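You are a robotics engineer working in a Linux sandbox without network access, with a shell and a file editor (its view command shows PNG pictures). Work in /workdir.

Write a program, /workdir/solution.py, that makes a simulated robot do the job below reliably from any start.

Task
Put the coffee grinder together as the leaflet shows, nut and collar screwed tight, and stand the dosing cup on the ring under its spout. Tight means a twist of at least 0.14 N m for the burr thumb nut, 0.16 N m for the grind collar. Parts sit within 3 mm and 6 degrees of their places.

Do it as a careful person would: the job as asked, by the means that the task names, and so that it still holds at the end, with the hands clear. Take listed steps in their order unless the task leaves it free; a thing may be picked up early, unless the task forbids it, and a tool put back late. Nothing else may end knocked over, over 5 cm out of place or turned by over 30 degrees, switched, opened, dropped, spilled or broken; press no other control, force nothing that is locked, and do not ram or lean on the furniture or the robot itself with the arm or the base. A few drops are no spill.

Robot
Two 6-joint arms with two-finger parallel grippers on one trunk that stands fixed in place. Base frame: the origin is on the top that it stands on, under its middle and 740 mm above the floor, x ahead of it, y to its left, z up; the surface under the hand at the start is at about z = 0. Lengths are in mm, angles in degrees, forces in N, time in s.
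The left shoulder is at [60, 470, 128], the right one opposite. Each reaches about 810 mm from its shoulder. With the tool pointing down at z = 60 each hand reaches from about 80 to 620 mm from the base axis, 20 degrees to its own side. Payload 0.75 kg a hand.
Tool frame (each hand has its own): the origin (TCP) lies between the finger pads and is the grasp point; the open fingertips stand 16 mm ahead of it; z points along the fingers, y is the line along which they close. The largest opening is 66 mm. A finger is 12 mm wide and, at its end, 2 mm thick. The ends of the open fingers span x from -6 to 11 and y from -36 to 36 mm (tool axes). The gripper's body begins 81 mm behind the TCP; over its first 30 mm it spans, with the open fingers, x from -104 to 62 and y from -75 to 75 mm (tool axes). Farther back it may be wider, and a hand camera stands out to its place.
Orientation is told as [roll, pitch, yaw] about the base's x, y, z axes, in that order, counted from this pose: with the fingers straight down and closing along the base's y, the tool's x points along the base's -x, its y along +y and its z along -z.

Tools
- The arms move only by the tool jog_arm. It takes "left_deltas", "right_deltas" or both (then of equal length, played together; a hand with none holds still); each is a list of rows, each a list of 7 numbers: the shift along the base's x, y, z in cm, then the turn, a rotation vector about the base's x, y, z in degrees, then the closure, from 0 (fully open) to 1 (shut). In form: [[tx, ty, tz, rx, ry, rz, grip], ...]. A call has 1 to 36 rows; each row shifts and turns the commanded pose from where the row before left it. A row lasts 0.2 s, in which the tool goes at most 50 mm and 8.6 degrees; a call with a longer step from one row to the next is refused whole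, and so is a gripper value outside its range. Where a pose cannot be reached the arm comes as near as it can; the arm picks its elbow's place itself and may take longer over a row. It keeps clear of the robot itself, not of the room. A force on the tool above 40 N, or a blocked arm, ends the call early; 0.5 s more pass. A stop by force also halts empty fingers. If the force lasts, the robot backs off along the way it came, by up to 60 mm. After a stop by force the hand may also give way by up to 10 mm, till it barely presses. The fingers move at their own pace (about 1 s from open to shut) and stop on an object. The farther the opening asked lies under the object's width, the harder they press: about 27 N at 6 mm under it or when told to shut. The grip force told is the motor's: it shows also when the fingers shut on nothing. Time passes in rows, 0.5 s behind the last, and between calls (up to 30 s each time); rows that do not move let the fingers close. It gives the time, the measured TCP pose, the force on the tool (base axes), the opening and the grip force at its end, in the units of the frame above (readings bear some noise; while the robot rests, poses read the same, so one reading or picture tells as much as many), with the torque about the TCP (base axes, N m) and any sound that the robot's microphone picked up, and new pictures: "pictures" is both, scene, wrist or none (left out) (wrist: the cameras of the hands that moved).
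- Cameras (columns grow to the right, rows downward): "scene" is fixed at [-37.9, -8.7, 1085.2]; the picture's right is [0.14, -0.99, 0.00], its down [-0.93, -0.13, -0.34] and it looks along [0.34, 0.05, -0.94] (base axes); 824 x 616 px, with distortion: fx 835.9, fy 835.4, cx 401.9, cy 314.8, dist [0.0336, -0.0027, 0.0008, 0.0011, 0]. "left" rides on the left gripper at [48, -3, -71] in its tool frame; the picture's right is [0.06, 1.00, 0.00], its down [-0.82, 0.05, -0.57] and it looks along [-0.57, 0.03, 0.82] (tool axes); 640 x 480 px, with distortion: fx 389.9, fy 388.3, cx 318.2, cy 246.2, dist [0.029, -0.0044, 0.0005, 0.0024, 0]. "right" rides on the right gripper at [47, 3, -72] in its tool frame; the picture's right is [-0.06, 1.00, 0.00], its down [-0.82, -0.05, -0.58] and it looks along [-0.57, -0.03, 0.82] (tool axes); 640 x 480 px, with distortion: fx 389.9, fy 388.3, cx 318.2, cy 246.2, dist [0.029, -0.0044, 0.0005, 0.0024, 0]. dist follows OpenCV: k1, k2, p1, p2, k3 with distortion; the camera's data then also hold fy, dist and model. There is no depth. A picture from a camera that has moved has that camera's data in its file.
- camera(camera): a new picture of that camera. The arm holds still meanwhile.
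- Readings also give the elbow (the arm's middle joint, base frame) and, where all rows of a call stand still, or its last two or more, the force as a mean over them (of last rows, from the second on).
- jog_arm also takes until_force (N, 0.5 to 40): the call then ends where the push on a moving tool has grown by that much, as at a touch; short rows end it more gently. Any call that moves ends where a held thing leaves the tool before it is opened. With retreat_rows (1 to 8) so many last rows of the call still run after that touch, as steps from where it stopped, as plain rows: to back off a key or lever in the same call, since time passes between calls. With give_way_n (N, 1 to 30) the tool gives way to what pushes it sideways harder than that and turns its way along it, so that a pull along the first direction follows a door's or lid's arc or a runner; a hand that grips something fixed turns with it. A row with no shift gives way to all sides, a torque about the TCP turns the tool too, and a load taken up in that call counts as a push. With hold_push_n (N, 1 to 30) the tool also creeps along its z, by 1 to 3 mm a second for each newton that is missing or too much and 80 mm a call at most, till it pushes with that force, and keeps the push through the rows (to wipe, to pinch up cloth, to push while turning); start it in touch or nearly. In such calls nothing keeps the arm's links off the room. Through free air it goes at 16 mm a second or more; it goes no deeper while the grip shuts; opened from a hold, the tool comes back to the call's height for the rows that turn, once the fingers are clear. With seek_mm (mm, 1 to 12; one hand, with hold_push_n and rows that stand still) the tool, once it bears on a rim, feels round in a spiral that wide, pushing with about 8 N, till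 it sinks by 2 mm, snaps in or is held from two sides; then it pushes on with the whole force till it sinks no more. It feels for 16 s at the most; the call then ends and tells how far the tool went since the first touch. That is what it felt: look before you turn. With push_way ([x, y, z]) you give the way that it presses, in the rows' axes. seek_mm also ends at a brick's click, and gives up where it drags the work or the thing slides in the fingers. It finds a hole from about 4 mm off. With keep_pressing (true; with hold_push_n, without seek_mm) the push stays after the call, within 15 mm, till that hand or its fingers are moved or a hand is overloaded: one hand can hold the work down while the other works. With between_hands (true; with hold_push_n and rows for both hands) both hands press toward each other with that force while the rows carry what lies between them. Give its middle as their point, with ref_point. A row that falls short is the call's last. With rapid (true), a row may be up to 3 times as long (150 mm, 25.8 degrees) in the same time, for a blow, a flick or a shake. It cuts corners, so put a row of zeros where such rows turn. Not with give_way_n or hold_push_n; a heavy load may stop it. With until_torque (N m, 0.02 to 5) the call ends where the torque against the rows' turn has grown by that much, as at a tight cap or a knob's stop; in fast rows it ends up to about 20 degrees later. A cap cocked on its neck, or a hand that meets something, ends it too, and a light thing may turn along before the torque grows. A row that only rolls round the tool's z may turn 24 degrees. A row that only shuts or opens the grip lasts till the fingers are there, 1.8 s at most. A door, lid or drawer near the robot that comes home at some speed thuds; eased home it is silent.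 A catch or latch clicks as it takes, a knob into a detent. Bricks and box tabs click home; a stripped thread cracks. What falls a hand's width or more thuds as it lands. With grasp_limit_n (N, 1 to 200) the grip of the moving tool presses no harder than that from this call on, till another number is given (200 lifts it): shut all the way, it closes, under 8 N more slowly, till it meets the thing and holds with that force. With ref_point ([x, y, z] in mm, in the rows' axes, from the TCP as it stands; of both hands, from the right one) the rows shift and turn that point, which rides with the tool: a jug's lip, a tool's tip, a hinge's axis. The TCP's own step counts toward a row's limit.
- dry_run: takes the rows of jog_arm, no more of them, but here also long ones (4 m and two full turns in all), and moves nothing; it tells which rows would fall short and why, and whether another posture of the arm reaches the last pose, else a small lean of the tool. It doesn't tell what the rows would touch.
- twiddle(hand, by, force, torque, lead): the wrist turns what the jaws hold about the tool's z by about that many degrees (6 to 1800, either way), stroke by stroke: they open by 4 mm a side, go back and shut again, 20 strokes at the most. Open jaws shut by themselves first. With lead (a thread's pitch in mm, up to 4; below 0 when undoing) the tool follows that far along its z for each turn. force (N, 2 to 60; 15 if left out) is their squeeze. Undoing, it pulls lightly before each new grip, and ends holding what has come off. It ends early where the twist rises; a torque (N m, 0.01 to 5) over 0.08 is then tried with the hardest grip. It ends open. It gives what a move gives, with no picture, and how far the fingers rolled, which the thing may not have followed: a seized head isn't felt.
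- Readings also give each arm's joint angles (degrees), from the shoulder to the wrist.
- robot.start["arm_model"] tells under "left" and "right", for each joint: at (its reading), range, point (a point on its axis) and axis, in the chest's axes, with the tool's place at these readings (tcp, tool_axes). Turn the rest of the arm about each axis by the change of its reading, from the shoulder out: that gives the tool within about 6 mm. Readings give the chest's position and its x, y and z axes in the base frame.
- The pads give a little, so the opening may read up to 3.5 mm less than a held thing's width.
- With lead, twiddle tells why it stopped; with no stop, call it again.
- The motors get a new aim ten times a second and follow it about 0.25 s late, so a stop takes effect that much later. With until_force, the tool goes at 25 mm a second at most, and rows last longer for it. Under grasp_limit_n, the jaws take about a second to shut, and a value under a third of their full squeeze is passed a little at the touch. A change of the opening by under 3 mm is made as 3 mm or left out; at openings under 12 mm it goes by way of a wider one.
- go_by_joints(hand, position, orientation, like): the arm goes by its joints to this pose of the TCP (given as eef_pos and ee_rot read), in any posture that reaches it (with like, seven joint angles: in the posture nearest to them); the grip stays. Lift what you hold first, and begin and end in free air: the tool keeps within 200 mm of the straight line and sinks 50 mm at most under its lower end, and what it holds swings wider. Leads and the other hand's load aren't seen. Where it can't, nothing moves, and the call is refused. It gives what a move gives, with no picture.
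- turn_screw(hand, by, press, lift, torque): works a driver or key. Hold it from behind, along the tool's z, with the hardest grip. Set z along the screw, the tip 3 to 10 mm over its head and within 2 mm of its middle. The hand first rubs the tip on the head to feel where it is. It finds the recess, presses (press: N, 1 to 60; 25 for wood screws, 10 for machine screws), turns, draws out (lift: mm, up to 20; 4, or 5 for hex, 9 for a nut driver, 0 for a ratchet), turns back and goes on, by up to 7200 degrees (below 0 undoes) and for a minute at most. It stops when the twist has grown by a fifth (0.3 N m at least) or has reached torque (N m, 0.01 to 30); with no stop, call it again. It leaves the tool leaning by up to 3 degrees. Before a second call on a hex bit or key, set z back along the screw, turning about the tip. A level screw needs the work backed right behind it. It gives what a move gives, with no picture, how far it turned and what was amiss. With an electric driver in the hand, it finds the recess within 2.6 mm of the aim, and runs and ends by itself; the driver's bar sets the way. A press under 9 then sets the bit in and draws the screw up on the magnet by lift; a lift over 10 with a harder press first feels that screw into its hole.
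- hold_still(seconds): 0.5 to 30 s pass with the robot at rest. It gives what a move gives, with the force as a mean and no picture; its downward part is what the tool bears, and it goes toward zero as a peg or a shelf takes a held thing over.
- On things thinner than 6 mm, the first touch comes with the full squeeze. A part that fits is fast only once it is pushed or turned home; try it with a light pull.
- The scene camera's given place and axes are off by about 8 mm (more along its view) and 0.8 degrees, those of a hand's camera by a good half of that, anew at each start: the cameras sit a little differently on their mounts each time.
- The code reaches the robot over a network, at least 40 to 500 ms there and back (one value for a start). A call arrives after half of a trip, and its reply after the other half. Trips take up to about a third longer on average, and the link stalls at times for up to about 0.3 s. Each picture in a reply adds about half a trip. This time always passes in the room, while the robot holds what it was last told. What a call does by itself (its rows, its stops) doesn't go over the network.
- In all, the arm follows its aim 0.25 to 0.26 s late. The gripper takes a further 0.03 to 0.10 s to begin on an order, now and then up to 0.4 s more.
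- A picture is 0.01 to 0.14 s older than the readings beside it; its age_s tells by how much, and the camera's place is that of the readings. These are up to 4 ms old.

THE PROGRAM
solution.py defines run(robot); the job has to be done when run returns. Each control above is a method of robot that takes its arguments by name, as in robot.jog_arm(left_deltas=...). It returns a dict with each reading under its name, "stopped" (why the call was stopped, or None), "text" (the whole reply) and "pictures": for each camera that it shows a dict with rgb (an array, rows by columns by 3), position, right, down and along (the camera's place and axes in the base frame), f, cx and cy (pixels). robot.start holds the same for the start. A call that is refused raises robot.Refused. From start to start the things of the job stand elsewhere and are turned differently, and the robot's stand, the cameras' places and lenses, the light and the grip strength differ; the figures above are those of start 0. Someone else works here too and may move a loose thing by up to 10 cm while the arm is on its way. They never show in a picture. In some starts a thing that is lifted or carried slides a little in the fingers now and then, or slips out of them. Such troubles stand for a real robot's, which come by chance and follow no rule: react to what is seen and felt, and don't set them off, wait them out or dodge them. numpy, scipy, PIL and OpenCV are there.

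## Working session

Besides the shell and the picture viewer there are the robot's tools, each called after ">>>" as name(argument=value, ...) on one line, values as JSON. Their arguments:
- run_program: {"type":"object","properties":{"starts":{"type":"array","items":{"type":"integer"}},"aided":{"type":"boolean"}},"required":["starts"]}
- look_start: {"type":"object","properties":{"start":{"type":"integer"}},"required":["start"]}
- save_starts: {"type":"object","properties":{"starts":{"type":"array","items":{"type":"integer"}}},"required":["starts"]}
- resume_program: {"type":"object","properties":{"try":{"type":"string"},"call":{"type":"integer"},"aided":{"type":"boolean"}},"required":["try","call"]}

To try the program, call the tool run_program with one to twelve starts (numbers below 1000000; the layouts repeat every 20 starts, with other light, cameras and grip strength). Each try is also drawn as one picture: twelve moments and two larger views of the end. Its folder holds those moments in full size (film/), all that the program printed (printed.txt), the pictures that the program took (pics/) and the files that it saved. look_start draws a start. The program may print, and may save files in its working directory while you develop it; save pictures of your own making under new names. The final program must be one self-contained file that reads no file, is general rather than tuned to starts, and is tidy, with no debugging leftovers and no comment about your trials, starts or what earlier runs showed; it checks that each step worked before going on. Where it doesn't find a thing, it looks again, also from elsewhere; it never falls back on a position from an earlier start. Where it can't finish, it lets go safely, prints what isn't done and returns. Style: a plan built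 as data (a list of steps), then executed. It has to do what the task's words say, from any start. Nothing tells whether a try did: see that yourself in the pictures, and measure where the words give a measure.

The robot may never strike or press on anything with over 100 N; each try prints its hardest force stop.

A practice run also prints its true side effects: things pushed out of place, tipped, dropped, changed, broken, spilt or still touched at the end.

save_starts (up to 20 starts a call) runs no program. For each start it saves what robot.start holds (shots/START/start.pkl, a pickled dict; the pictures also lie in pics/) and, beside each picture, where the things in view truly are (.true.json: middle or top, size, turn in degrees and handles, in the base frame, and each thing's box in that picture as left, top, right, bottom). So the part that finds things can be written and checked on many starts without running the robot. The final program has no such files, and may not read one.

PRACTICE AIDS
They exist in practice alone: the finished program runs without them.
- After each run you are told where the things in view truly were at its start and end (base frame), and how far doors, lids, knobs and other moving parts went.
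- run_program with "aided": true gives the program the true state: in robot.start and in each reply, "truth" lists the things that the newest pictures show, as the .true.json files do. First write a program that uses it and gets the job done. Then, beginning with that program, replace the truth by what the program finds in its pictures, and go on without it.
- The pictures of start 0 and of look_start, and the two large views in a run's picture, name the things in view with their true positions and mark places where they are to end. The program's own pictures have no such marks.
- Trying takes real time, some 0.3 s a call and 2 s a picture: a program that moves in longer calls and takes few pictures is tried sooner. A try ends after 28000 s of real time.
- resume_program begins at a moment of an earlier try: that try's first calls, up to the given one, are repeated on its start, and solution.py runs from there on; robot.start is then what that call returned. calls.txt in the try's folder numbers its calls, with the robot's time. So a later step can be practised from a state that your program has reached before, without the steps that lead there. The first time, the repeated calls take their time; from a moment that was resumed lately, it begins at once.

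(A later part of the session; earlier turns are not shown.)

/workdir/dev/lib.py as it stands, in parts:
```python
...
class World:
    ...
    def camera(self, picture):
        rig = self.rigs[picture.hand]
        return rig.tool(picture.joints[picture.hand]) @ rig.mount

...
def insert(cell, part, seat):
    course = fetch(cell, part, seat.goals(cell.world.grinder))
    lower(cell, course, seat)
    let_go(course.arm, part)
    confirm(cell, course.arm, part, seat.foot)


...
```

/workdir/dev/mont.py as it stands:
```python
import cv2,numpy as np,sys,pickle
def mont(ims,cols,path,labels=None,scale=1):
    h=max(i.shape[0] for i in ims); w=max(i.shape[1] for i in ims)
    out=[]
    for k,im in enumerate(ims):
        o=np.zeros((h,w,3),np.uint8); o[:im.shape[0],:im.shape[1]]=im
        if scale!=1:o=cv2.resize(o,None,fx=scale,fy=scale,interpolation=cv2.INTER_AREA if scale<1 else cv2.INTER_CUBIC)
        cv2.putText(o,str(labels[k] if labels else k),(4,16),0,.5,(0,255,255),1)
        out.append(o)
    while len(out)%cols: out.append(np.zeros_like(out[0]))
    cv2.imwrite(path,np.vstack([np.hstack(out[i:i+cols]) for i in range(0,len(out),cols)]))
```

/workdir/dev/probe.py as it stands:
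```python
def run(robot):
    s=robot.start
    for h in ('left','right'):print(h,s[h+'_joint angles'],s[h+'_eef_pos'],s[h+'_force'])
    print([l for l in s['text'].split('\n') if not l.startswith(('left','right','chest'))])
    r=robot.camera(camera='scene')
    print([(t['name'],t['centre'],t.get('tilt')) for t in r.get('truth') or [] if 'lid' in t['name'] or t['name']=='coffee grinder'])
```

>>> resume_program(try="056_start407", call=1243, aided=true)

```text
start 407: the program ran to its end; ended at 1770 s after 1 calls; force stops 0; side effects: gr cup is still touched; picture: runs/062_start407/film.png
truly, at the start (base frame, mm): coffee grinder middle [236.0, 122.0, 85.0], turned -83.0 degrees; burr spring middle [351.0, 1.0, 13.0], turned 18.0 degrees; burr spring middle [263.0, 412.0, 13.0], turned -123.0 degrees; burr spring middle [74.0, 186.0, 13.0], turned 146.0 degrees; cone burr middle [403.0, 187.0, 17.0], turned -165.0 degrees; ring burr middle [255.0, 509.0, 15.0], turned 93.0 degrees; bean hopper middle [296.0, -283.0, 34.0], turned -1.0 degrees; hopper lid middle [390.0, -142.0, 14.0], turned 74.0 degrees; dosing cup middle [459.0, 21.0, 29.0], turned 126.0 degrees; burr thumb nut middle [232.0, 295.0, 8.0], turned 71.0 degrees; grind collar middle [274.0, -130.0, 26.0], turned -81.0 degrees; spring block middle [320.0, 325.0, 8.0], turned -90.0 degrees; grinder leaflet middle [555.0, 370.0, 133.0], turned -91.0 degrees
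truly, at the end (base frame, mm): coffee grinder middle [237.0, 127.0, 85.0], turned -86.0 degrees; bean hopper middle [265.0, 130.0, 211.0], turned 119.0 degrees; hopper lid middle [254.0, 143.0, 242.0], turned -71.0 degrees; dosing cup middle [171.0, 123.0, 41.0], turned 94.0 degrees; grind collar middle [265.0, 129.0, 163.0], turned -63.0 degrees; spring block middle [320.0, 325.0, 8.0], turned -90.0 degrees; grinder leaflet middle [555.0, 370.0, 133.0], turned -91.0 degrees
left [13.9, -32.5, 0.0, 103.1, -0.1, 109.5, -0.9] [226.8, 429.2, 312.9] [-1.2, 0.2, -0.9]
right [88.0, 49.6, 0.0, 47.9, -28.6, 75.0, 70.4] [172.6, 119.9, 62.9] [0.0, 21.5, -0.7]
['t: 1770.0']
[('coffee grinder', [237.0, 127.0, 85.0], 0), ('hopper lid', [254.0, 143.0, 242.0], 180)]
```

>>> resume_program(try="056_start407", call=1235, aided=true)

```text
start 407: the program ran to its end; ended at 1760 s after 1 calls; force stops 0; side effects: gr cup is still touched; picture: runs/063_start407/film.png
truly, at the start (base frame, mm): coffee grinder middle [236.0, 122.0, 85.0], turned -83.0 degrees; burr spring middle [351.0, 1.0, 13.0], turned 18.0 degrees; burr spring middle [263.0, 412.0, 13.0], turned -123.0 degrees; burr spring middle [74.0, 186.0, 13.0], turned 146.0 degrees; cone burr middle [403.0, 187.0, 17.0], turned -165.0 degrees; ring burr middle [255.0, 509.0, 15.0], turned 93.0 degrees; bean hopper middle [296.0, -283.0, 34.0], turned -1.0 degrees; hopper lid middle [390.0, -142.0, 14.0], turned 74.0 degrees; dosing cup middle [459.0, 21.0, 29.0], turned 126.0 degrees; burr thumb nut middle [232.0, 295.0, 8.0], turned 71.0 degrees; grind collar middle [274.0, -130.0, 26.0], turned -81.0 degrees; spring block middle [320.0, 325.0, 8.0], turned -90.0 degrees; grinder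 leaflet middle [555.0, 370.0, 133.0], turned -91.0 degrees
truly, at the end (base frame, mm): coffee grinder middle [237.0, 127.0, 85.0], turned -86.0 degrees; bean hopper middle [264.0, 130.0, 211.0], turned 116.0 degrees; hopper lid middle [264.0, 130.0, 252.0], turned 165.0 degrees; dosing cup middle [172.0, 122.0, 43.0], turned 94.0 degrees; grind collar middle [265.0, 129.0, 163.0], turned -63.0 degrees; spring block middle [320.0, 325.0, 8.0], turned -90.0 degrees; grinder leaflet middle [555.0, 370.0, 133.0], turned -91.0 degrees
left [13.9, -32.6, 0.0, 103.2, -0.1, 109.4, -0.9] [226.5, 429.2, 312.7] [-2.1, 0.2, -2.1]
right [87.9, 49.2, 0.0, 48.2, -28.4, 74.9, 70.6] [173.7, 119.2, 65.7] [-0.2, 18.1, -1.0]
['t: 1760.0']
[('coffee grinder', [237.0, 127.0, 85.0], 0), ('hopper lid', [264.0, 130.0, 252.0], 0)]
```

>>> resume_program(try="056_start407", call=1239, aided=true)

```text
start 407: the program ran to its end; ended at 1766 s after 1 calls; force stops 0; side effects: gr cup is still touched; picture: runs/064_start407/film.png
truly, at the start (base frame, mm): coffee grinder middle [236.0, 122.0, 85.0], turned -83.0 degrees; burr spring middle [351.0, 1.0, 13.0], turned 18.0 degrees; burr spring middle [263.0, 412.0, 13.0], turned -123.0 degrees; burr spring middle [74.0, 186.0, 13.0], turned 146.0 degrees; cone burr middle [403.0, 187.0, 17.0], turned -165.0 degrees; ring burr middle [255.0, 509.0, 15.0], turned 93.0 degrees; bean hopper middle [296.0, -283.0, 34.0], turned -1.0 degrees; hopper lid middle [390.0, -142.0, 14.0], turned 74.0 degrees; dosing cup middle [459.0, 21.0, 29.0], turned 126.0 degrees; burr thumb nut middle [232.0, 295.0, 8.0], turned 71.0 degrees; grind collar middle [274.0, -130.0, 26.0], turned -81.0 degrees; spring block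 middle [320.0, 325.0, 8.0], turned -90.0 degrees; grinder leaflet middle [555.0, 370.0, 133.0], turned -91.0 degrees
truly, at the end (base frame, mm): coffee grinder middle [237.0, 127.0, 85.0], turned -86.0 degrees; bean hopper middle [265.0, 130.0, 211.0], turned 119.0 degrees; hopper lid middle [254.0, 143.0, 242.0], turned -71.0 degrees; dosing cup middle [172.0, 121.0, 39.0], turned 94.0 degrees; grind collar middle [265.0, 129.0, 163.0], turned -63.0 degrees; spring block middle [320.0, 325.0, 8.0], turned -90.0 degrees; grinder leaflet middle [555.0, 370.0, 133.0], turned -91.0 degrees
left [13.9, -32.6, 0.0, 103.1, -0.1, 109.5, -0.9] [226.6, 429.2, 312.8] [-1.5, 0.2, -1.2]
right [88.0, 49.4, 0.0, 48.6, -28.7, 74.7, 70.5] [172.9, 118.6, 61.8] [-2.3, -13.5, 0.0]
['t: 1765.7']
[('coffee grinder', [237.0, 127.0, 85.0], 0), ('hopper lid', [254.0, 143.0, 242.0], 180)]
```

>>> resume_program(try="056_start407", call=1238, aided=true)

```text
start 407: the program ran to its end; ended at 1765 s after 1 calls; force stops 0; side effects: gr cup is still touched; picture: runs/065_start407/film.png
truly, at the start (base frame, mm): coffee grinder middle [236.0, 122.0, 85.0], turned -83.0 degrees; burr spring middle [351.0, 1.0, 13.0], turned 18.0 degrees; burr spring middle [263.0, 412.0, 13.0], turned -123.0 degrees; burr spring middle [74.0, 186.0, 13.0], turned 146.0 degrees; cone burr middle [403.0, 187.0, 17.0], turned -165.0 degrees; ring burr middle [255.0, 509.0, 15.0], turned 93.0 degrees; bean hopper middle [296.0, -283.0, 34.0], turned -1.0 degrees; hopper lid middle [390.0, -142.0, 14.0], turned 74.0 degrees; dosing cup middle [459.0, 21.0, 29.0], turned 126.0 degrees; burr thumb nut middle [232.0, 295.0, 8.0], turned 71.0 degrees; grind collar middle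 [274.0, -130.0, 26.0], turned -81.0 degrees; spring block middle [320.0, 325.0, 8.0], turned -90.0 degrees; grinder leaflet middle [555.0, 370.0, 133.0], turned -91.0 degrees
truly, at the end (base frame, mm): coffee grinder middle [237.0, 127.0, 85.0], turned -86.0 degrees; bean hopper middle [265.0, 130.0, 211.0], turned 119.0 degrees; hopper lid middle [254.0, 143.0, 242.0], turned -71.0 degrees; dosing cup middle [170.0, 122.0, 39.0], turned 94.0 degrees; grind collar middle [265.0, 129.0, 163.0], turned -63.0 degrees; spring block middle [320.0, 325.0, 8.0], turned -90.0 degrees; grinder leaflet middle [555.0, 370.0, 133.0], turned -91.0 degrees
left [13.9, -32.6, 0.0, 103.1, -0.1, 109.5, -0.9] [226.6, 429.2, 312.8] [-1.6, 0.2, -1.4]
right [88.2, 49.4, 0.0, 48.7, -28.7, 74.7, 70.9] [171.5, 118.6, 61.7] [-1.0, -20.5, -2.6]
['t: 1764.8']
[('coffee grinder', [237.0, 127.0, 85.0], 0), ('hopper lid', [254.0, 143.0, 242.0], 180)]
```

>>> resume_program(try="056_start407", call=1237, aided=true)

```text
start 407: the program ran to its end; ended at 1764 s after 1 calls; force stops 0; side effects: gr cup is still touched; picture: runs/066_start407/film.png
truly, at the start (base frame, mm): coffee grinder middle [236.0, 122.0, 85.0], turned -83.0 degrees; burr spring middle [351.0, 1.0, 13.0], turned 18.0 degrees; burr spring middle [263.0, 412.0, 13.0], turned -123.0 degrees; burr spring middle [74.0, 186.0, 13.0], turned 146.0 degrees; cone burr middle [403.0, 187.0, 17.0], turned -165.0 degrees; ring burr middle [255.0, 509.0, 15.0], turned 93.0 degrees; bean hopper middle [296.0, -283.0, 34.0], turned -1.0 degrees; hopper lid middle [390.0, -142.0, 14.0], turned 74.0 degrees; dosing cup middle [459.0, 21.0, 29.0], turned 126.0 degrees; burr thumb nut middle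 [232.0, 295.0, 8.0], turned 71.0 degrees; grind collar middle [274.0, -130.0, 26.0], turned -81.0 degrees; spring block middle [320.0, 325.0, 8.0], turned -90.0 degrees; grinder leaflet middle [555.0, 370.0, 133.0], turned -91.0 degrees
truly, at the end (base frame, mm): coffee grinder middle [237.0, 127.0, 85.0], turned -86.0 degrees; bean hopper middle [265.0, 130.0, 211.0], turned 119.0 degrees; hopper lid middle [254.0, 143.0, 242.0], turned -71.0 degrees; dosing cup middle [173.0, 122.0, 39.0], turned 94.0 degrees; grind collar middle [265.0, 129.0, 163.0], turned -63.0 degrees; spring block middle [320.0, 325.0, 8.0], turned -90.0 degrees; grinder leaflet middle [555.0, 370.0, 133.0], turned -91.0 degrees
left [13.9, -32.6, 0.0, 103.2, -0.1, 109.5, -0.9] [226.6, 429.2, 312.8] [-1.7, 0.2, -1.5]
right [87.9, 49.1, 0.0, 49.3, -28.7, 74.0, 71.1] [174.1, 118.5, 61.5] [-0.7, 7.3, 5.0]
['t: 1763.8']
[('coffee grinder', [237.0, 127.0, 85.0], 0), ('hopper lid', [254.0, 143.0, 242.0], 180)]
```

```bash
cd /workdir; python3 - <<'E'
import cv2,glob,sys,numpy as np
sys.path.insert(0,'dev')
from mont import mont
fs=[sorted(glob.glob('runs/%s_start407/pics/*scene.png'%r))[-1] for r in ('063','066')]
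ims=[cv2.resize(cv2.imread(f)[270:470,310:510],(700,700),interpolation=cv2.INTER_CUBIC) for f in fs]
mont([(255*(i/255.)**.6).astype(np.uint8) for i in ims],2,'pics/a.png',labels=['call 1235','call 1237'])
E
cat > solution.py <<'E'
import numpy as np
def run(robot):
    def show(tag,r):
        t=robot.camera(camera='scene')
        print(tag,r['right_eef_pos'],r['right_force'],[l for l in r['text'].split('\n') if not l.startswith(('left','right','chest','t:'))],[(t['name'][-5:],t['centre'],t.get('tilt')) for t in t.get('truth') or [] if t['name'] in('hopper lid','dosing cup')])
    g=1.0
    show('start',robot.start)
    for i in range(7):show(i,robot.jog_arm(right_deltas=[[0,0,-.2,0,0,0,g],[0,0,0,0,0,0,g]]))
E
```

```text
(no output)
```

View /workdir/pics/a.png

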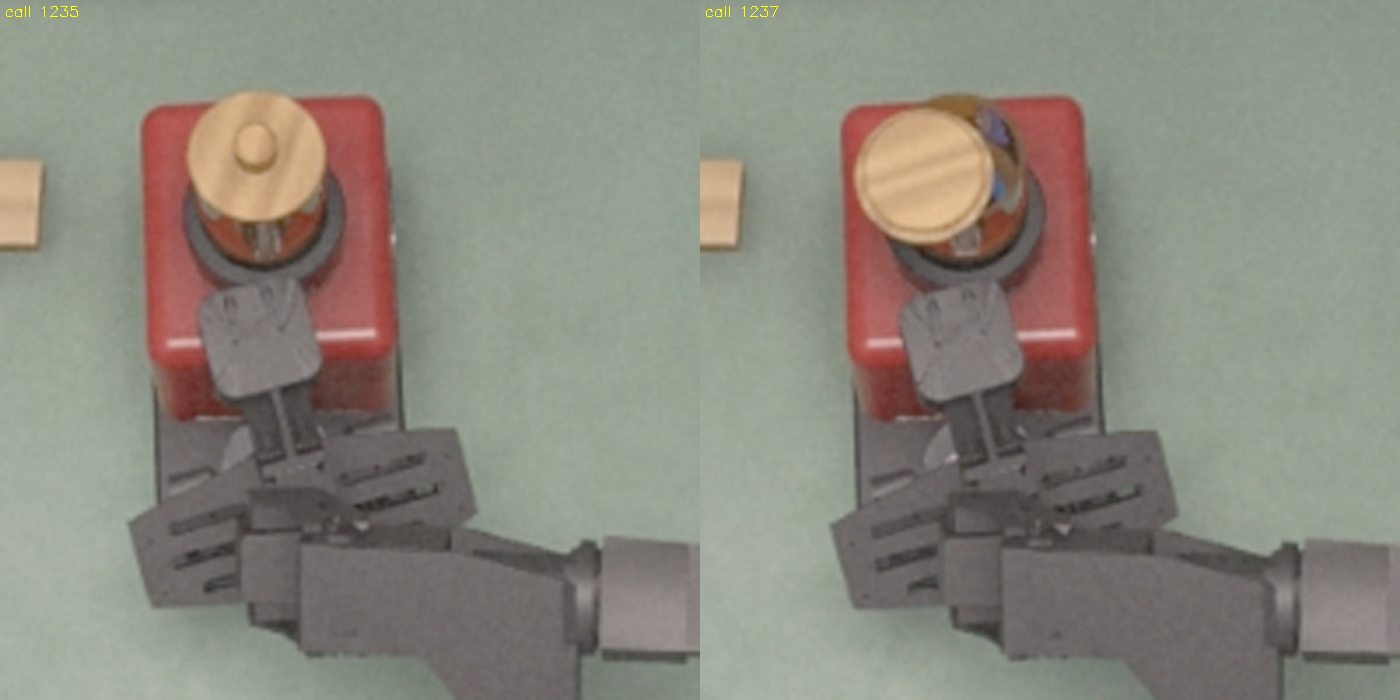

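>>> resume_program(try="056_start407", call=1236, aided=true)

```text
start 407: the program ran to its end; ended at 1769 s after 15 calls; force stops 0; side effects: gr cup is still touched; picture: runs/067_start407/film.png
truly, at the start (base frame, mm): coffee grinder middle [236.0, 122.0, 85.0], turned -83.0 degrees; burr spring middle [351.0, 1.0, 13.0], turned 18.0 degrees; burr spring middle [263.0, 412.0, 13.0], turned -123.0 degrees; burr spring middle [74.0, 186.0, 13.0], turned 146.0 degrees; cone burr middle [403.0, 187.0, 17.0], turned -165.0 degrees; ring burr middle [255.0, 509.0, 15.0], turned 93.0 degrees; bean hopper middle [296.0, -283.0, 34.0], turned -1.0 degrees; hopper lid middle [390.0, -142.0, 14.0], turned 74.0 degrees; dosing cup middle [459.0, 21.0, 29.0], turned 126.0 degrees; burr thumb nut middle [232.0, 295.0, 8.0], turned 71.0 degrees; grind collar middle [274.0, -130.0, 26.0], turned -81.0 degrees; spring block middle [320.0, 325.0, 8.0], turned -90.0 degrees; grinder leaflet middle [555.0, 370.0, 133.0], turned -91.0 degrees
truly, at the end (base frame, mm): coffee grinder middle [237.0, 127.0, 85.0], turned -86.0 degrees; ring burr middle [265.0, 130.0, 154.0], turned 23.0 degrees; bean hopper middle [264.0, 130.0, 211.0], turned 117.0 degrees; hopper lid middle [646.0, -463.0, 50.0], turned -137.0 degrees; dosing cup middle [172.0, 123.0, 39.0], turned 94.0 degrees; burr thumb nut middle [265.0, 130.0, 168.0], turned 39.0 degrees; grind collar middle [265.0, 130.0, 163.0], turned -63.0 degrees; spring block middle [320.0, 325.0, 8.0], turned -90.0 degrees; grinder leaflet middle [555.0, 370.0, 133.0], turned -91.0 degrees
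start [174.0, 119.3, 65.9] [0.3, 16.8, -2.0] [] [('r lid', [264.0, 130.0, 252.0], 0), ('g cup', [172.0, 122.0, 43.0], 0)]
0 [173.9, 119.7, 65.4] [0.7, 16.5, -0.1] [] [('r lid', [264.0, 130.0, 252.0], 0), ('g cup', [172.0, 123.0, 43.0], 0)]
1 [174.1, 120.2, 65.5] [1.0, 17.9, -0.5] [] [('r lid', [264.0, 130.0, 252.0], 0), ('g cup', [172.0, 123.0, 43.0], 0)]
2 [173.8, 119.5, 62.3] [0.4, 18.0, -0.3] [] [('r lid', [264.0, 130.0, 252.0], 0), ('g cup', [172.0, 122.0, 40.0], 0)]
3 [173.9, 119.3, 61.8] [1.0, 20.8, 1.2] [] [('r lid', [264.0, 130.0, 252.0], 0), ('g cup', [172.0, 122.0, 39.0], 0)]
4 [173.9, 119.3, 61.8] [-0.2, 8.9, -0.4] [] [('r lid', [264.0, 130.0, 252.0], 0), ('g cup', [172.0, 122.0, 39.0], 0)]
5 [174.1, 119.9, 61.7] [0.2, 16.0, 2.4] [] [('r lid', [264.0, 130.0, 252.0], 0), ('g cup', [172.0, 123.0, 39.0], 1)]
6 [174.4, 120.1, 61.2] [-1.2, 18.7, 3.9] ['heard: thud'] [('r lid', [616.0, -434.0, 43.0], 27), ('g cup', [172.0, 123.0, 39.0], 0)]
```

```bash
cd /workdir; cat > solution.py <<'E'
import numpy as np
def run(robot):
    def show(tag,r):
        t=robot.camera(camera='scene')
        print(tag,r['right_eef_pos'][2],[l for l in r['text'].split('\n') if not l.startswith(('left','right','chest','t:'))],[(t['centre'],t.get('tilt'),t.get('yaw')) for t in t.get('truth') or [] if t['name'] in('hopper lid','dosing cup')])
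    g=1.0
    for i in range(2):show('hold',robot.hold_still(seconds=30))
    show('open',robot.jog_arm(right_deltas=[[0,0,0,0,0,0,0]]*3))
    for i in range(3):show('hold',robot.hold_still(seconds=30))
    show('shut',robot.jog_arm(right_deltas=[[0,0,0,0,0,0,1]]*3,grasp_limit_n=15))
    for i in range(2):show('hold',robot.hold_still(seconds=10))
    for i in range(7):show(i,robot.jog_arm(right_deltas=[[0,0,-.2,0,0,0,g]]+[[0,0,0,0,0,0,g]]*10))
E
```

```text
(no output)
```

>>> resume_program(try="056_start407", call=1236, aided=true)

```text
start 407: the program ran to its end; ended at 1959 s after 32 calls; force stops 0; side effects: gr cup is still touched; picture: runs/068_start407/film.png
truly, at the start (base frame, mm): coffee grinder middle [236.0, 122.0, 85.0], turned -83.0 degrees; burr spring middle [351.0, 1.0, 13.0], turned 18.0 degrees; burr spring middle [263.0, 412.0, 13.0], turned -123.0 degrees; burr spring middle [74.0, 186.0, 13.0], turned 146.0 degrees; cone burr middle [403.0, 187.0, 17.0], turned -165.0 degrees; ring burr middle [255.0, 509.0, 15.0], turned 93.0 degrees; bean hopper middle [296.0, -283.0, 34.0], turned -1.0 degrees; hopper lid middle [390.0, -142.0, 14.0], turned 74.0 degrees; dosing cup middle [459.0, 21.0, 29.0], turned 126.0 degrees; burr thumb nut middle [232.0, 295.0, 8.0], turned 71.0 degrees; grind collar middle [274.0, -130.0, 26.0], turned -81.0 degrees; spring block middle [320.0, 325.0, 8.0], turned -90.0 degrees; grinder leaflet middle [555.0, 370.0, 133.0], turned -91.0 degrees
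truly, at the end (base frame, mm): coffee grinder middle [237.0, 127.0, 85.0], turned -86.0 degrees; ring burr middle [265.0, 130.0, 154.0], turned 23.0 degrees; bean hopper middle [265.0, 129.0, 211.0], turned 117.0 degrees; hopper lid middle [271.0, 122.0, 242.0], turned -90.0 degrees; dosing cup middle [175.0, 126.0, 39.0], turned 93.0 degrees; burr thumb nut middle [265.0, 129.0, 168.0], turned 39.0 degrees; grind collar middle [265.0, 129.0, 163.0], turned -63.0 degrees; spring block middle [320.0, 325.0, 8.0], turned -90.0 degrees; grinder leaflet middle [555.0, 370.0, 133.0], turned -91.0 degrees
hold 71.8 [] [([264.0, 130.0, 252.0], 0, 165.0), ([172.0, 123.0, 49.0], 1, 94.0)]
hold 75.4 [] [([264.0, 130.0, 252.0], 0, 165.0), ([172.0, 123.0, 53.0], 1, 94.0)]
open 75.6 [] [([264.0, 130.0, 252.0], 0, 165.0), ([174.0, 126.0, 39.0], 0, 94.0)]
hold 78.1 [] [([264.0, 130.0, 252.0], 0, 165.0), ([174.0, 126.0, 39.0], 0, 94.0)]
hold 79.0 [] [([264.0, 130.0, 252.0], 0, 165.0), ([174.0, 126.0, 39.0], 0, 94.0)]
hold 79.4 [] [([264.0, 130.0, 252.0], 0, 165.0), ([174.0, 126.0, 39.0], 0, 94.0)]
shut 78.1 [] [([264.0, 130.0, 252.0], 0, 165.0), ([175.0, 124.0, 39.0], 0, 93.0)]
hold 78.4 [] [([271.0, 122.0, 242.0], 180, -90.0), ([174.0, 124.0, 39.0], 0, 93.0)]
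hold 79.3 [] [([271.0, 122.0, 242.0], 180, -90.0), ([174.0, 124.0, 40.0], 0, 93.0)]
0 78.7 [] [([271.0, 122.0, 242.0], 180, -90.0), ([174.0, 124.0, 40.0], 0, 93.0)]
1 78.2 [] [([271.0, 122.0, 242.0], 180, -90.0), ([174.0, 125.0, 39.0], 0, 93.0)]
2 78.2 [] [([271.0, 122.0, 242.0], 180, -90.0), ([174.0, 125.0, 39.0], 0, 93.0)]
3 78.3 [] [([271.0, 122.0, 242.0], 180, -90.0), ([174.0, 125.0, 39.0], 0, 93.0)]
4 78.2 [] [([271.0, 122.0, 242.0], 180, -90.0), ([175.0, 125.0, 39.0], 0, 93.0)]
5 78.0 [] [([271.0, 122.0, 242.0], 180, -90.0), ([175.0, 126.0, 39.0], 0, 93.0)]
6 77.9 [] [([271.0, 122.0, 242.0], 180, -90.0), ([175.0, 126.0, 39.0], 0, 93.0)]
```

```bash
cd /workdir; cp dev/final_f.py solution.py
sed -n 75,230p src/40_world.py; cat src/55_finding.py
```

```text
@dataclass
class Sight:
    hand: str
    joints: dict
    place: Place
    pose: np.ndarray
    rows: np.ndarray
    values: np.ndarray


class World:
    """The things and the rigs, adjusted together to everything that the cameras have seen."""
    JITTER = spread(.25, .25, .05, .05)

    def __init__(self):
        self.rigs = {hand: Rig(hand) for hand in SIDE}
        self.things, self.sights = {thing.name: thing for thing in inventory()}, []
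        self.slots = {hand: 18 * i + np.arange(18) for i, hand in enumerate(SIDE)}
        self.covariance = np.diag(np.tile(Rig.SIGMA, 2) ** 2)
        self.grinder, self.wall = self.things["grinder"], 640

    def pose(self, place, joints):
        return self.rigs[place.hand].tool(joints[place.hand]) @ place.pose if place.hand else place.pose

    def camera(self, picture):
        rig = self.rigs[picture.hand]
        return rig.tool(picture.joints[picture.hand]) @ rig.mount

    def predict(self, hand, joints, place):
        """A place's pose in a camera's frame, and its slopes for the errors of both rigs."""
        rig, slopes = self.rigs[hand], np.zeros((6, 36))
        if place.hand == hand:
            seen = inv(rig.mount) @ place.pose
        else:
            pose, (tool, twists) = self.pose(place, joints), rig.twists(joints[hand])
            seen, into = inv(tool @ rig.mount) @ pose, adjoint(inv(pose))
            slopes[:, self.slots[hand][:12]] = -into @ twists
            if place.hand:
                slopes[:, self.slots[place.hand][:12]] = into @ self.rigs[place.hand].twists(joints[place.hand])[1]
        slopes[:, self.slots[hand][12:]] = -adjoint(inv(seen))
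        return seen, slopes

    def noise(self, hand, place, seen):
        """What a single picture may differ by from the map, through the readings and the shape's flaws."""
        shape, flaw = place.shape, place.shape.flaw
        sizing = np.r_[shape.centre - inv(seen)[:3, 3], 0, 0, 0] * flaw / shape.widest
        jitter = adjoint(inv(seen)) * self.JITTER * (place.hand != hand)
        misfit = adjoint(shift(shape.centre)) * spread(flaw / 1.5, flaw * 2, 70 * flaw / shape.radius, .1)
        return np.outer(sizing, sizing) + jitter @ jitter.T + misfit @ misfit.T

    def expect(self, picture, place):
        """Where a place should be in the camera's frame, with the covariance of that."""
        seen, slopes = self.predict(picture.hand, picture.joints, place)
        if place in self.slots:
            index, slopes = np.r_[:36, self.slots[place]], np.hstack([slopes, np.eye(6)])
            doubt = slopes @ self.covariance[np.ix_(index, index)] @ slopes.T
        else:
            doubt = slopes @ self.covariance[:36, :36] @ slopes.T + np.diag(place.sigma ** 2)
        return seen, 2 * doubt + self.noise(picture.hand, place, seen)

    def known(self, *but):
        return [thing for thing in self.things.values() if thing.place and thing not in but]

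    def blockers(self, picture, but):
        view = inv(self.camera(picture))
        return [(thing.shape, view @ self.pose(thing.place, picture.joints)) for thing in self.known(but)]

    def record(self, picture, place, fit):
        noise = self.noise(picture.hand, place, fit.pose)
        whiten = np.linalg.inv(np.linalg.cholesky(np.eye(6) + fit.rows @ noise @ fit.rows.T))
        self.sights.append(Sight(picture.hand, picture.joints, place, fit.pose,
                                 whiten @ fit.rows, whiten @ fit.values))
        if place not in self.slots:
            self.slots[place] = len(self.covariance) + np.arange(6)
            self.covariance = block_diag(self.covariance, np.diag(place.sigma ** 2))

    def adjust(self, rounds=2):
        """Robust Gauss-Newton steps over all rigs and places."""
        places = list(self.slots)[2:]
        weight = np.concatenate([Rig.SIGMA] * 2 + [place.sigma for place in places]) ** -2.
        for _ in range(rounds):
            departure = np.concatenate([rig.errors for rig in self.rigs.values()]
                                       + [log(inv(place.expected) @ place.pose) for place in places])
            normal, pull = np.diag(weight), -weight * departure
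            for sight in self.sights:
                seen, slopes = self.predict(sight.hand, sight.joints, sight.place)
                miss = sight.values - sight.rows @ log(inv(sight.pose) @ seen)
                rows, index = sight.rows @ np.hstack([slopes, np.eye(6)]), np.r_[:36, self.slots[sight.place]]
                trust = 1 / np.sqrt(1 + miss @ miss / 9)
                normal[np.ix_(index, index)] += trust * rows.T @ rows
                pull[index] += trust * rows.T @ miss
            self.covariance = np.linalg.inv(normal)
            step = self.covariance @ pull
            for hand, rig in self.rigs.items():
                rig.correct(rig.errors + step[self.slots[hand]])
            for place in places:
                place.pose = place.pose @ exp(step[self.slots[place]])

    def fit(self, picture, thing, place=None):
        """Fits a thing's edges near where it is expected; None if too little of it shows."""
        place = place or thing.place
        seen, covariance = self.expect(picture, place)
        if isinstance(thing.shape, Coil) and abs(self.pose(place, picture.joints)[2, 2]) < .3:
            picture = picture.hues
        return locate(picture, thing.shape, [seen], covariance, self.blockers(picture, thing))

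    def sight(self, picture, thing, least=.5):
        """Enters a picture of a thing in the map; returns the fit, or None if there is no good one."""
        fit = self.fit(picture, thing)
        if fit is None or fit.support < least:
            return None
        self.record(picture, thing.place, fit)
        return fit

    def follow(self, picture, thing):
        """Corrects the map by a picture of a thing. True: it shows; False: it is gone; None: no telling."""
        old = thing.place
        if old.hand == picture.hand:
            return self.follow_load(picture, thing)
        places = [old] if old.drift is None else [old, Place(thing.shape, old.pose, old.drift, old.drift)]
        options = [(fit, place) for place in places if (fit := self.fit(picture, thing, place))]
        note("     follow", picture.hand, thing.name, [(round(f.support, 2), round(f.surprise, 1), f.count) for f, _ in options])
        if not options:
            return None
        fit, place = max(options, key=lambda option: option[0].merit + .05 * (option[1] is old))
        if fit.support < .5:
            return None if fit.support > .36 or fit.count < 25 else False
        thing.place = place
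        self.record(picture, place, fit)
        self.adjust(1 + (place is not old))
        note("       moved" if place is not old else "       same", log(inv(places[-1].expected) @ place.pose) / [1, 1, 1, DEG, DEG, DEG])
        return True

    def follow_load(self, picture, part):
        """Follows a part in the camera's own hand, where it looks the same for as long as it does not slide."""
        old, steady = part.place, False
        if old.likeness:
            old.likeness.drop_hidden(self.blockers(picture, part))
        if old.likeness and len(old.likeness.points) > 50:
            slide, merit, unmoved = old.likeness.track(picture)
            steady = .12 < merit < unmoved + .1
            note("     track" if steady else "     SLID", part.name, slide, merit, unmoved)
            if not steady:
                doubt = .4 * norm(slide * (1, 1, .6, .2)) + 12 * max(.35 - merit, 0)
                motion = old.likeness.motions(slide[None] * (merit > .5))[0]
                part.hold(old.hand, old.pose @ motion, .5 + doubt, 1 + 2 * doubt)
        if not steady and not isinstance(part.shape, Coil) and self.sight(picture, part):
            self.adjust()
        seen = self.predict(picture.hand, picture.joints, part.place)[0]
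        part.place.likeness = Likeness(picture, part.shape, seen, part.pinch * Z)
        return steady


# ---------------------------------------------------------------- finding things

TABLE_DEPTH = 850
TABLE = (-.6, .4), (-.05, .05), (-.06, .06)
TABLE_IN_ANY_LIGHT = (-1.2, .8), (-.06, .1), (-.07, .07)
HIDDEN, OTHER, BARE, HIT = range(4)


def resting(shape, rest):
    """The pose of a shape that lies in this attitude on the table, with its middle over the origin."""
    skin = apply(rest, shape.skin)
    return shift(-np.r_[skin[:, :2].mean(0), 0 if upright(rest) else skin[:, 2].min() - .6]) @ rest


def solids(world, *but):
    return FIXTURES + [(thing.shape, thing.place.pose) for thing in world.known(*but) if not thing.place.hand]


def uncovered(picture, view, covers):
    """The pixels that none of the (shape, pose) pairs covers."""
    shown = picture.free.copy()
    for skin in (apply(pose, shape.skin) for shape, pose in covers):
        picture.hide(shown, apply(view, np.vstack([skin, skin * (1, 1, 0)])), 1)
    shown[[0, -1]] = shown[:, [0, -1]] = 0
    return shown


class Search:
    """Looks over the table for the silhouette of a shape in a thing's colour, in several pictures at once."""

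    def __init__(self, world, pictures, thing, shape):
        self.shape, self.views, self.wall = shape, [], world.wall
        self.middle, self.step = shape.skin.mean(0), .9 * shape.radius ** .5
        scales = np.linspace(.55, 1.45, 97)[np.random.default_rng(0).permutation(97)]
        self.probes = self.middle + scales[:, None] * (np.resize(shape.skin, (97, 3)) - self.middle)
        self.inner = scales < 1
        self.solids = solids(world, thing)
        for picture in pictures:
            view = inv(world.camera(picture))
            marks = np.where(picture.coloured(thing.colours), HIT, np.where(picture.coloured([TABLE]), BARE, OTHER))
            self.views.append((picture, view, np.uint8(marks * uncovered(picture, view, self.solids))))

    def read(self, points, widen=0):
        """What each picture shows at the points."""
        for picture, view, marks in self.views:
            seen = apply(view, points)
            marks = cv2.dilate(marks, np.ones((widen, widen))) * (marks > 0) if widen else marks
            yield picture.read(marks, picture.project(seen)) * (seen[..., 2] > 60)

    def contrast(self, poses):
        """How much more of the colour lies inside the silhouette than around it, where the table should show."""
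        points = np.float32(self.probes @ poses[:, :3, :3].swapaxes(1, 2) + poses[:, None, :3, 3])
        worth = np.where(self.inner[:, None], (0, 0, 0, 1), (0, -.4, 0, -1))
        total, seen = np.zeros((2,) + points.shape[:2])
        for marks in self.read(points):
            total, seen = total + worth[range(len(worth)), marks], seen + (marks != HIDDEN)
        return sum(total[:, part].sum(1) / (seen[:, part].sum(1) + 40) for part in (self.inner, ~self.inner))

    def polish(self, pose, twist):
        for share in (.6, .6, .3, .3, .15):
            pivot = shift(apply(pose, self.middle))
            poses = np.array([pivot @ shift(self.step * (x * X + y * Y)) @ turn(Z, yaw * twist) @ inv(pivot) @ pose
                              for x, y, yaw in product((0, -share, share), repeat=3)])
            scores = self.contrast(poses)
            pose = poses[scores.argmax()]
        return scores.max(), pose

    def best(self, rests, count, around=0 * Z, within=np.inf):
        """The likeliest poses on the table near a spot, each with its contrast."""
        rests = np.array([resting(self.shape, rest) for rest in rests])
        height = np.mean([apply(rest, self.middle)[2] for rest in rests])
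        area = (max(self.wall - TABLE_DEPTH + 15, -70), max(self.wall - 30, 660)), (-650, 650)
        spots = np.stack(np.meshgrid(*(np.arange(*span, self.step) for span in area), [height]), -1).reshape(-1, 3)
        spots = spots[norm((spots - around)[:, :2]) < within]
        marks = np.reshape(list(self.read(np.float32(spots), widen=int(2 * self.step))), (len(self.views), len(spots)))
        spots = spots[(marks == HIT).sum(0) > .4 * (marks != HIDDEN).sum(0) + .3]
        for shape, pose in self.solids:
            spots = spots[shape.distance(apply(inv(pose), spots)) > 0]
        if not len(spots):
            return []
        poses = np.tile(rests, (len(spots), 1, 1, 1))
        poses[..., :2, 3] += spots[:, None, :2]
        scores = np.max([self.contrast(poses[:, k]) for k in range(0, len(rests), 1 + len(rests) // 3)], axis=0)
        poses = poses[np.argsort(-scores)[:150]].reshape(-1, 4, 4)
        scores, found = self.contrast(poses), []
        while len(found) < count and scores.max() > .05:
            pose = poses[scores.argmax()]
            found.append(self.polish(pose, 12))
            scores[norm(((poses - pose) @ np.r_[self.middle, 1])[:, :2]) < 1.5 * self.shape.radius] = 0
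        return sorted(found, key=lambda entry: -entry[0])

    def fits_in(self, pose):
        skin = apply(pose, self.shape.skin)
        return all(shape.distance(apply(inv(where), skin)).min() > -4 for shape, where in self.solids)


def showing(world, pictures, thing, place):
    """The pictures in which enough of a thing would show, those with the most first."""
    counts = []
    for picture in pictures:
        seen = world.predict(picture.hand, picture.joints, place)[0]
        pixels = picture.project(apply(seen, thing.shape.skin))
        counts.append(picture.usable(pixels).mean() * (apply(seen, thing.shape.centre)[2] > 60))
    return [pictures[i] for i in np.argsort(counts)[::-1] if counts[i] > .3]


def sight_in_all(world, pictures, thing):
    for picture in showing(world, pictures, thing, thing.place):
        if world.sight(picture, thing, least=.6) and thing.name == "grinder":
            world.adjust()
    world.adjust()


def find_grinder(world, pictures):
    grinder, body = world.grinder, Grinder.body
    for _, pose in Search(world, pictures, grinder, body).best(body.rests[:6], 1):
        poses = [shift(apply(pose, body.centre) * (1, 1, 0)) @ turn(Z, yaw) @ shift(-body.centre * (1, 1, 0))
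                 for yaw in range(0, 360, 10)]
        places = [Place(grinder.shape, pose, spread(20, .2, .2, 8)) for pose in poses]
        for picture in showing(world, pictures, grinder, places[0]):
            guesses = [world.expect(picture, place)[0] for place in places]
            fit = locate(picture, grinder.shape, guesses, world.expect(picture, places[0])[1], keep=10)
            if fit and fit.support > .68 and fit.count > 150:
                pose = world.camera(picture) @ fit.pose
                grinder.put(shift(pose[:3, 3] * (1, 1, 0)) @ turn(Z, bearing(pose[:3, 0])), spread(40, .2, .2, 10))
                world.record(picture, grinder.place, fit)
                world.adjust(3)
                sight_in_all(world, [other for other in pictures if other is not picture], grinder)
                return True
    return False


def find_wall(world, pictures):
    """The wall stands where the table ends."""
    depths = np.arange(560, 900, 5)
    spots = np.stack(np.meshgrid(np.arange(-400, 401, 20), depths, [0]), -1)[:, :, 0, [1, 0, 2]]
    marks = np.array(list(Search(world, pictures, world.grinder, Grinder.body).read(spots)))
    lead = np.cumsum((marks == BARE).sum((0, 2)) - (marks == OTHER).sum((0, 2)))
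    world.wall = depths[lead.argmax()]


def at_rest(thing, pose):
    """A place on a level top, which leaves a thing free only to shift along it and turn on it."""
    if not thing.width:
        return Place(thing.shape, pose, np.array([8, 8, 4, 1 * DEG, 1 * DEG, 3 * DEG]))
    if upright(pose):
        return Place(thing.shape, pose, spread(4, .2, .2, .01))
    up = abs(pose[2, :3])
    sigma = np.r_[.1 + 4 * np.sqrt(1.0001 - up ** 2), (.3 + 8 * up[:2]) * DEG, 1e-4]
    return Place(thing.shape, pose, sigma, sigma)


def backing(world, pictures, thing, place):
    """How well the edges in the pictures bear out a place."""
    fits = [fit for picture in showing(world, pictures, thing, place)[:5] if (fit := world.fit(picture, thing, place))]
    return sum(fit.support * fit.count for fit in fits) / (sum(fit.count for fit in fits) + 20)


def candidates(search, thing, around, within):
    """Poses at which a thing's colour shows, with their contrasts; a part within range may have fallen over."""
    shape = thing.shape
    if not thing.width:
        return search.best(shape.rests, 5, around, within)
    found = search.best(shape.rests[:1], 5, around, within)
    for contrast, pose in search.best(shape.rests[1:], 3, around, within) if np.isfinite(within) else ():
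        spot = shift(apply(pose, search.middle) * (1, 1, 0))
        found += [(contrast, search.polish(spot @ resting(shape, rest), 0)[1]) for rest in shape.rests[1:]]
    return [(contrast, pose) for contrast, pose in found if search.fits_in(pose)]


def find(world, pictures, thing, around=0 * Z, within=np.inf):
    """Seeks a thing on the table, at its supposed place and within a range of a spot, and enters it in the map."""
    supposed, thing.place, verdicts = [thing.place.pose] if thing.place else [], None, []
    if thing.name == "grinder":
        return find_grinder(world, pictures)
    search, axis = Search(world, pictures, thing, thing.shape), supposed[0][:3, 2] if supposed else Z
    poses = [(max(search.contrast(pose[None])[0], .2), pose) for pose in supposed]
    for contrast, pose in poses + candidates(search, thing, around, within):
        place = at_rest(thing, pose)
        merit = backing(world, pictures, thing, place) + contrast / 2
        misses = sum(norm(apply(pose, thing.shape.centre) - spot) < 12 for spot in thing.misses)
        if merit > .68 + .03 * misses ** 2 or not thing.width and contrast > .25:
            note("    ", thing.name, contrast, pose[:3, 3], pose[:3, 2], merit, misses)
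            verdicts.append((merit - .1 * misses + .03 * pose[:3, 2] @ axis, place))
    if verdicts:
        thing.place = max(verdicts, key=itemgetter(0))[1]
        sight_in_all(world, pictures, thing)
    return bool(verdicts)


def on_table(world):
    """The small things that are loose on the table."""
    return [thing for thing in world.known() if not thing.place.hand and thing.middle[2] < 60]


def neighbours(world, part, within):
    others = sorted(on_table(world), key=lambda thing: norm(thing.middle - part.middle))
    return [other for other in others if other is not part and norm(other.middle - part.middle) < within]


def disturbed(world, picture, part):
    """Whether a picture shows that a part's neighbour is gone, or something where the table should be bare."""
    fits = [world.fit(picture, other) for other in neighbours(world, part, 220)]
    around = np.vstack([circle(part.middle, radius, 36)[:, :3] for radius in (85, 170)])
    around = np.clip(around, (world.wall - TABLE_DEPTH + 60, -560, 0), (world.wall - 40, 560, 0))
    view, far = inv(world.camera(picture)), np.ones_like(picture.free)
    picture.hide(far, apply(view, around), 0)
    strange = uncovered(picture, view, solids(world)) > far | picture.coloured([TABLE_IN_ANY_LIGHT])
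    return (any(fit and fit.support < .25 and fit.count > 40 for fit in fits)
            or cv2.erode(np.uint8(strange), np.ones((12, 12))).any())
```

```bash
cd /workdir; sed -n 1,100p src/20_shapes.py; grep -h "DROP lid" -A40 runs/*/log.txt | grep "DROP\|FOUND lid\|grasp lid\|SET DOWN lid\|TROUBLE\|confirm lid" | cut -c1-170 | head -50
```

```text
# ---------------------------------------------------------------- shapes
# A shape tells its edges as seen from an eye (rows of a point and a direction), the signed
# distance of points from its surface, some points of its skin, the attitudes it can rest in,
# and how far its sizes may be off (flaw).

def circle(centre, radius, count):
    angle = (np.arange(count) + .5) * 2 * np.pi / count
    out = np.c_[np.cos(angle), np.sin(angle), 0 * angle]
    return np.hstack([centre + radius * out, np.cross(Z, out)])


def segment(a, b, count):
    a, b = np.asarray(a, float), np.asarray(b, float)
    share = (np.arange(count)[:, None] + .5) / count
    return np.hstack([a + (b - a) * share, np.tile(unit(b - a), (count, 1))])


def flanks(centre, low, high, eye, count):
    """The two outlines of a cone given by its (radius, height) at both ends."""
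    (r0, z0), (r1, z1), e = low, high, eye - centre
    cosine = (r0 + (r0 - r1) * (z0 - e[2]) / (z1 - z0)) / max(norm(e[:2]), 1e-6)
    if abs(cosine) >= 1:
        return []
    angles = np.arctan2(e[1], e[0]) + np.array([1, -1]) * np.arccos(cosine)
    ways = np.c_[np.cos(angles), np.sin(angles), 0 * angles]
    return [segment(centre + r0 * u + z0 * Z, centre + r1 * u + z1 * Z, count) for u in ways]


def capsule_distance(points, a, b, radius):
    a, b = np.asarray(a, float), np.asarray(b, float)
    share = np.clip((points - a) @ (b - a) / ((b - a) @ (b - a)), 0, 1)
    return norm(points - a - share[..., None] * (b - a)) - radius


class Box:
    """A box with rounded edges."""
    flaw = 1.5

    def __init__(self, centre, half, fillet):
        self.centre, self.core, self.fillet = np.array(centre, float), np.array(half) - fillet, fillet
        self.radius, self.widest = norm(np.array(half)), max(half)
        steps = np.array(list(product((-1, -.5, 0, .5, 1), repeat=3)))
        self.skin = self.centre + steps[(abs(steps) == 1).sum(1) >= 2] * half
        self.rests = [turn(Z, yaw) for yaw in range(0, 180, 15)]

    def edges(self, eye):
        lines = []
        for axis, si, sj in product(range(3), (1, -1), (1, -1)):
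            i, j = (axis + 1) % 3, (axis + 2) % 3
            middle = self.centre.copy()
            middle[[i, j]] += self.core[[i, j]] * (si, sj)
            e, half = (eye - middle)[[i, j]], self.core[axis] * np.eye(3)[axis]
            opening = np.arccos(min(self.fillet / norm(e), 1))
            for angle in np.arctan2(e[1], e[0]) + np.array([opening, -opening]):
                if np.cos(angle) * si > 0 and np.sin(angle) * sj > 0:
                    middle[[i, j]] += self.fillet * np.cos(angle), self.fillet * np.sin(angle)
                    lines.append(segment(middle - half, middle + half, 1 + int(self.core[axis] / 4)))
                    break
        return np.vstack(lines)

    def distance(self, points):
        over = abs(points - self.centre) - self.core
        return norm(np.maximum(over, 0)) + np.minimum(over.max(-1), 0) - self.fillet


class Leaflet(Box):
    """A leaning sheet that faces the robot; the box behind it takes in its props."""

    def __init__(self):
        super().__init__([90, 0, 148.5], [90, 210, 148.5], 1)
        self.skin = self.skin[self.skin[:, 0] == 0]
        self.rests = [turn(Z, yaw) @ turn(Y, 26.8) for yaw in range(-50, 51, 10)]

    def edges(self, eye):
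        corners = np.array([(0, -210, 0), (0, 210, 0), (0, 210, 297), (0, -210, 297)])
        return np.vstack([segment(a, b, 40) for a, b in zip(corners, np.roll(corners, 1, 0))])


class Turned:
    """A body of revolution: its (radius, height) outline, and which corners and sides show."""
    GRID, PAD = 5, 6
    flaw, ends = .12, [np.eye(4)]

    def __init__(self, outline, rims, sides, overturns=True):
        self.outline, self.rims, self.sides = np.array(outline, float), rims, sides
        self.widest, self.height = self.outline.max(0)
        self.centre, self.radius = Z * self.height / 2, np.hypot(self.widest, self.height / 2)
        hull = cv2.convexHull(np.float32(np.vstack([self.outline, [(0, 0), (0, self.height)]])))[:, 0]
        self.skin = np.vstack([circle(z * Z, r, 12)[:, :3] for r, z in hull if r > 0])
        self.rests = [np.eye(4)]
        for a, b in zip(hull, np.roll(hull, -1, 0)):
            along = unit(b - a)
            if max(a[0], b[0]) > 0 and min(a[1], b[1]) < self.height and norm(b - a) > 9 and along[0] < .9:
                self.rests += [turn(Z, yaw) @ turn(Y, bearing(along)) for yaw in range(0, 360, 15)]
        self.rests += [turn(Y, 180)] * overturns

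    def edges(self, eye):
        corners = self.outline
DROP lid 65 [ 393.65 -145.13   58.92] [([354.0, -135.0, 14.0], 0)]
TROUBLE dropped
  FOUND lid [ 357.64 -137.45   13.98] [ 0. -0.  1.] T: inG true [269.5  56.8  14. ] est [270.1  55.9  13.4] tilt 0 yaw 89.0
  grasp lid 8.54 ('right', 44, array([ 0.63, -0.29, -0.72]))
DROP lid 0 [ 190.69 -262.13   58.87] [([192.0, -262.0, 14.0], 0)]
TROUBLE dropped
  FOUND lid [ 185.37 -263.02   13.94] [ 0. -0.  1.] T: inG true [-187.   43.   14.] est [-186.3   42.6   13.7] tilt 0 yaw -57.0
  grasp lid 4.27 ('right', 18, array([ 0.16,  0.26, -0.95]))
DROP lid 65 [ 431.81 -254.19   59.8 ] [([438.0, -288.0, 14.0], 0)]
TROUBLE dropped
  FOUND lid [ 437.78 -287.89   13.93] [ 0. -0.  1.] T: est-true [-0.2  0.1 -0.1] tilt 0 yaw 3.0
  grasp lid 7.25 ('right', 36, array([-0.08,  0.58, -0.81]))
DROP lid 0 [499.74  40.33  58.14] [([494.0, 35.0, 14.0], 0)]
TROUBLE dropped
  FOUND lid [490.68  34.69  14.  ] [0. 0. 1.] T: inG true [ -85.9 -194.5   14. ] est [ -85.6 -193.7   13.9] tilt 0 yaw -50.0
  grasp lid 4.49 ('left', 18, array([ 0.08, -0.3 , -0.95]))
```

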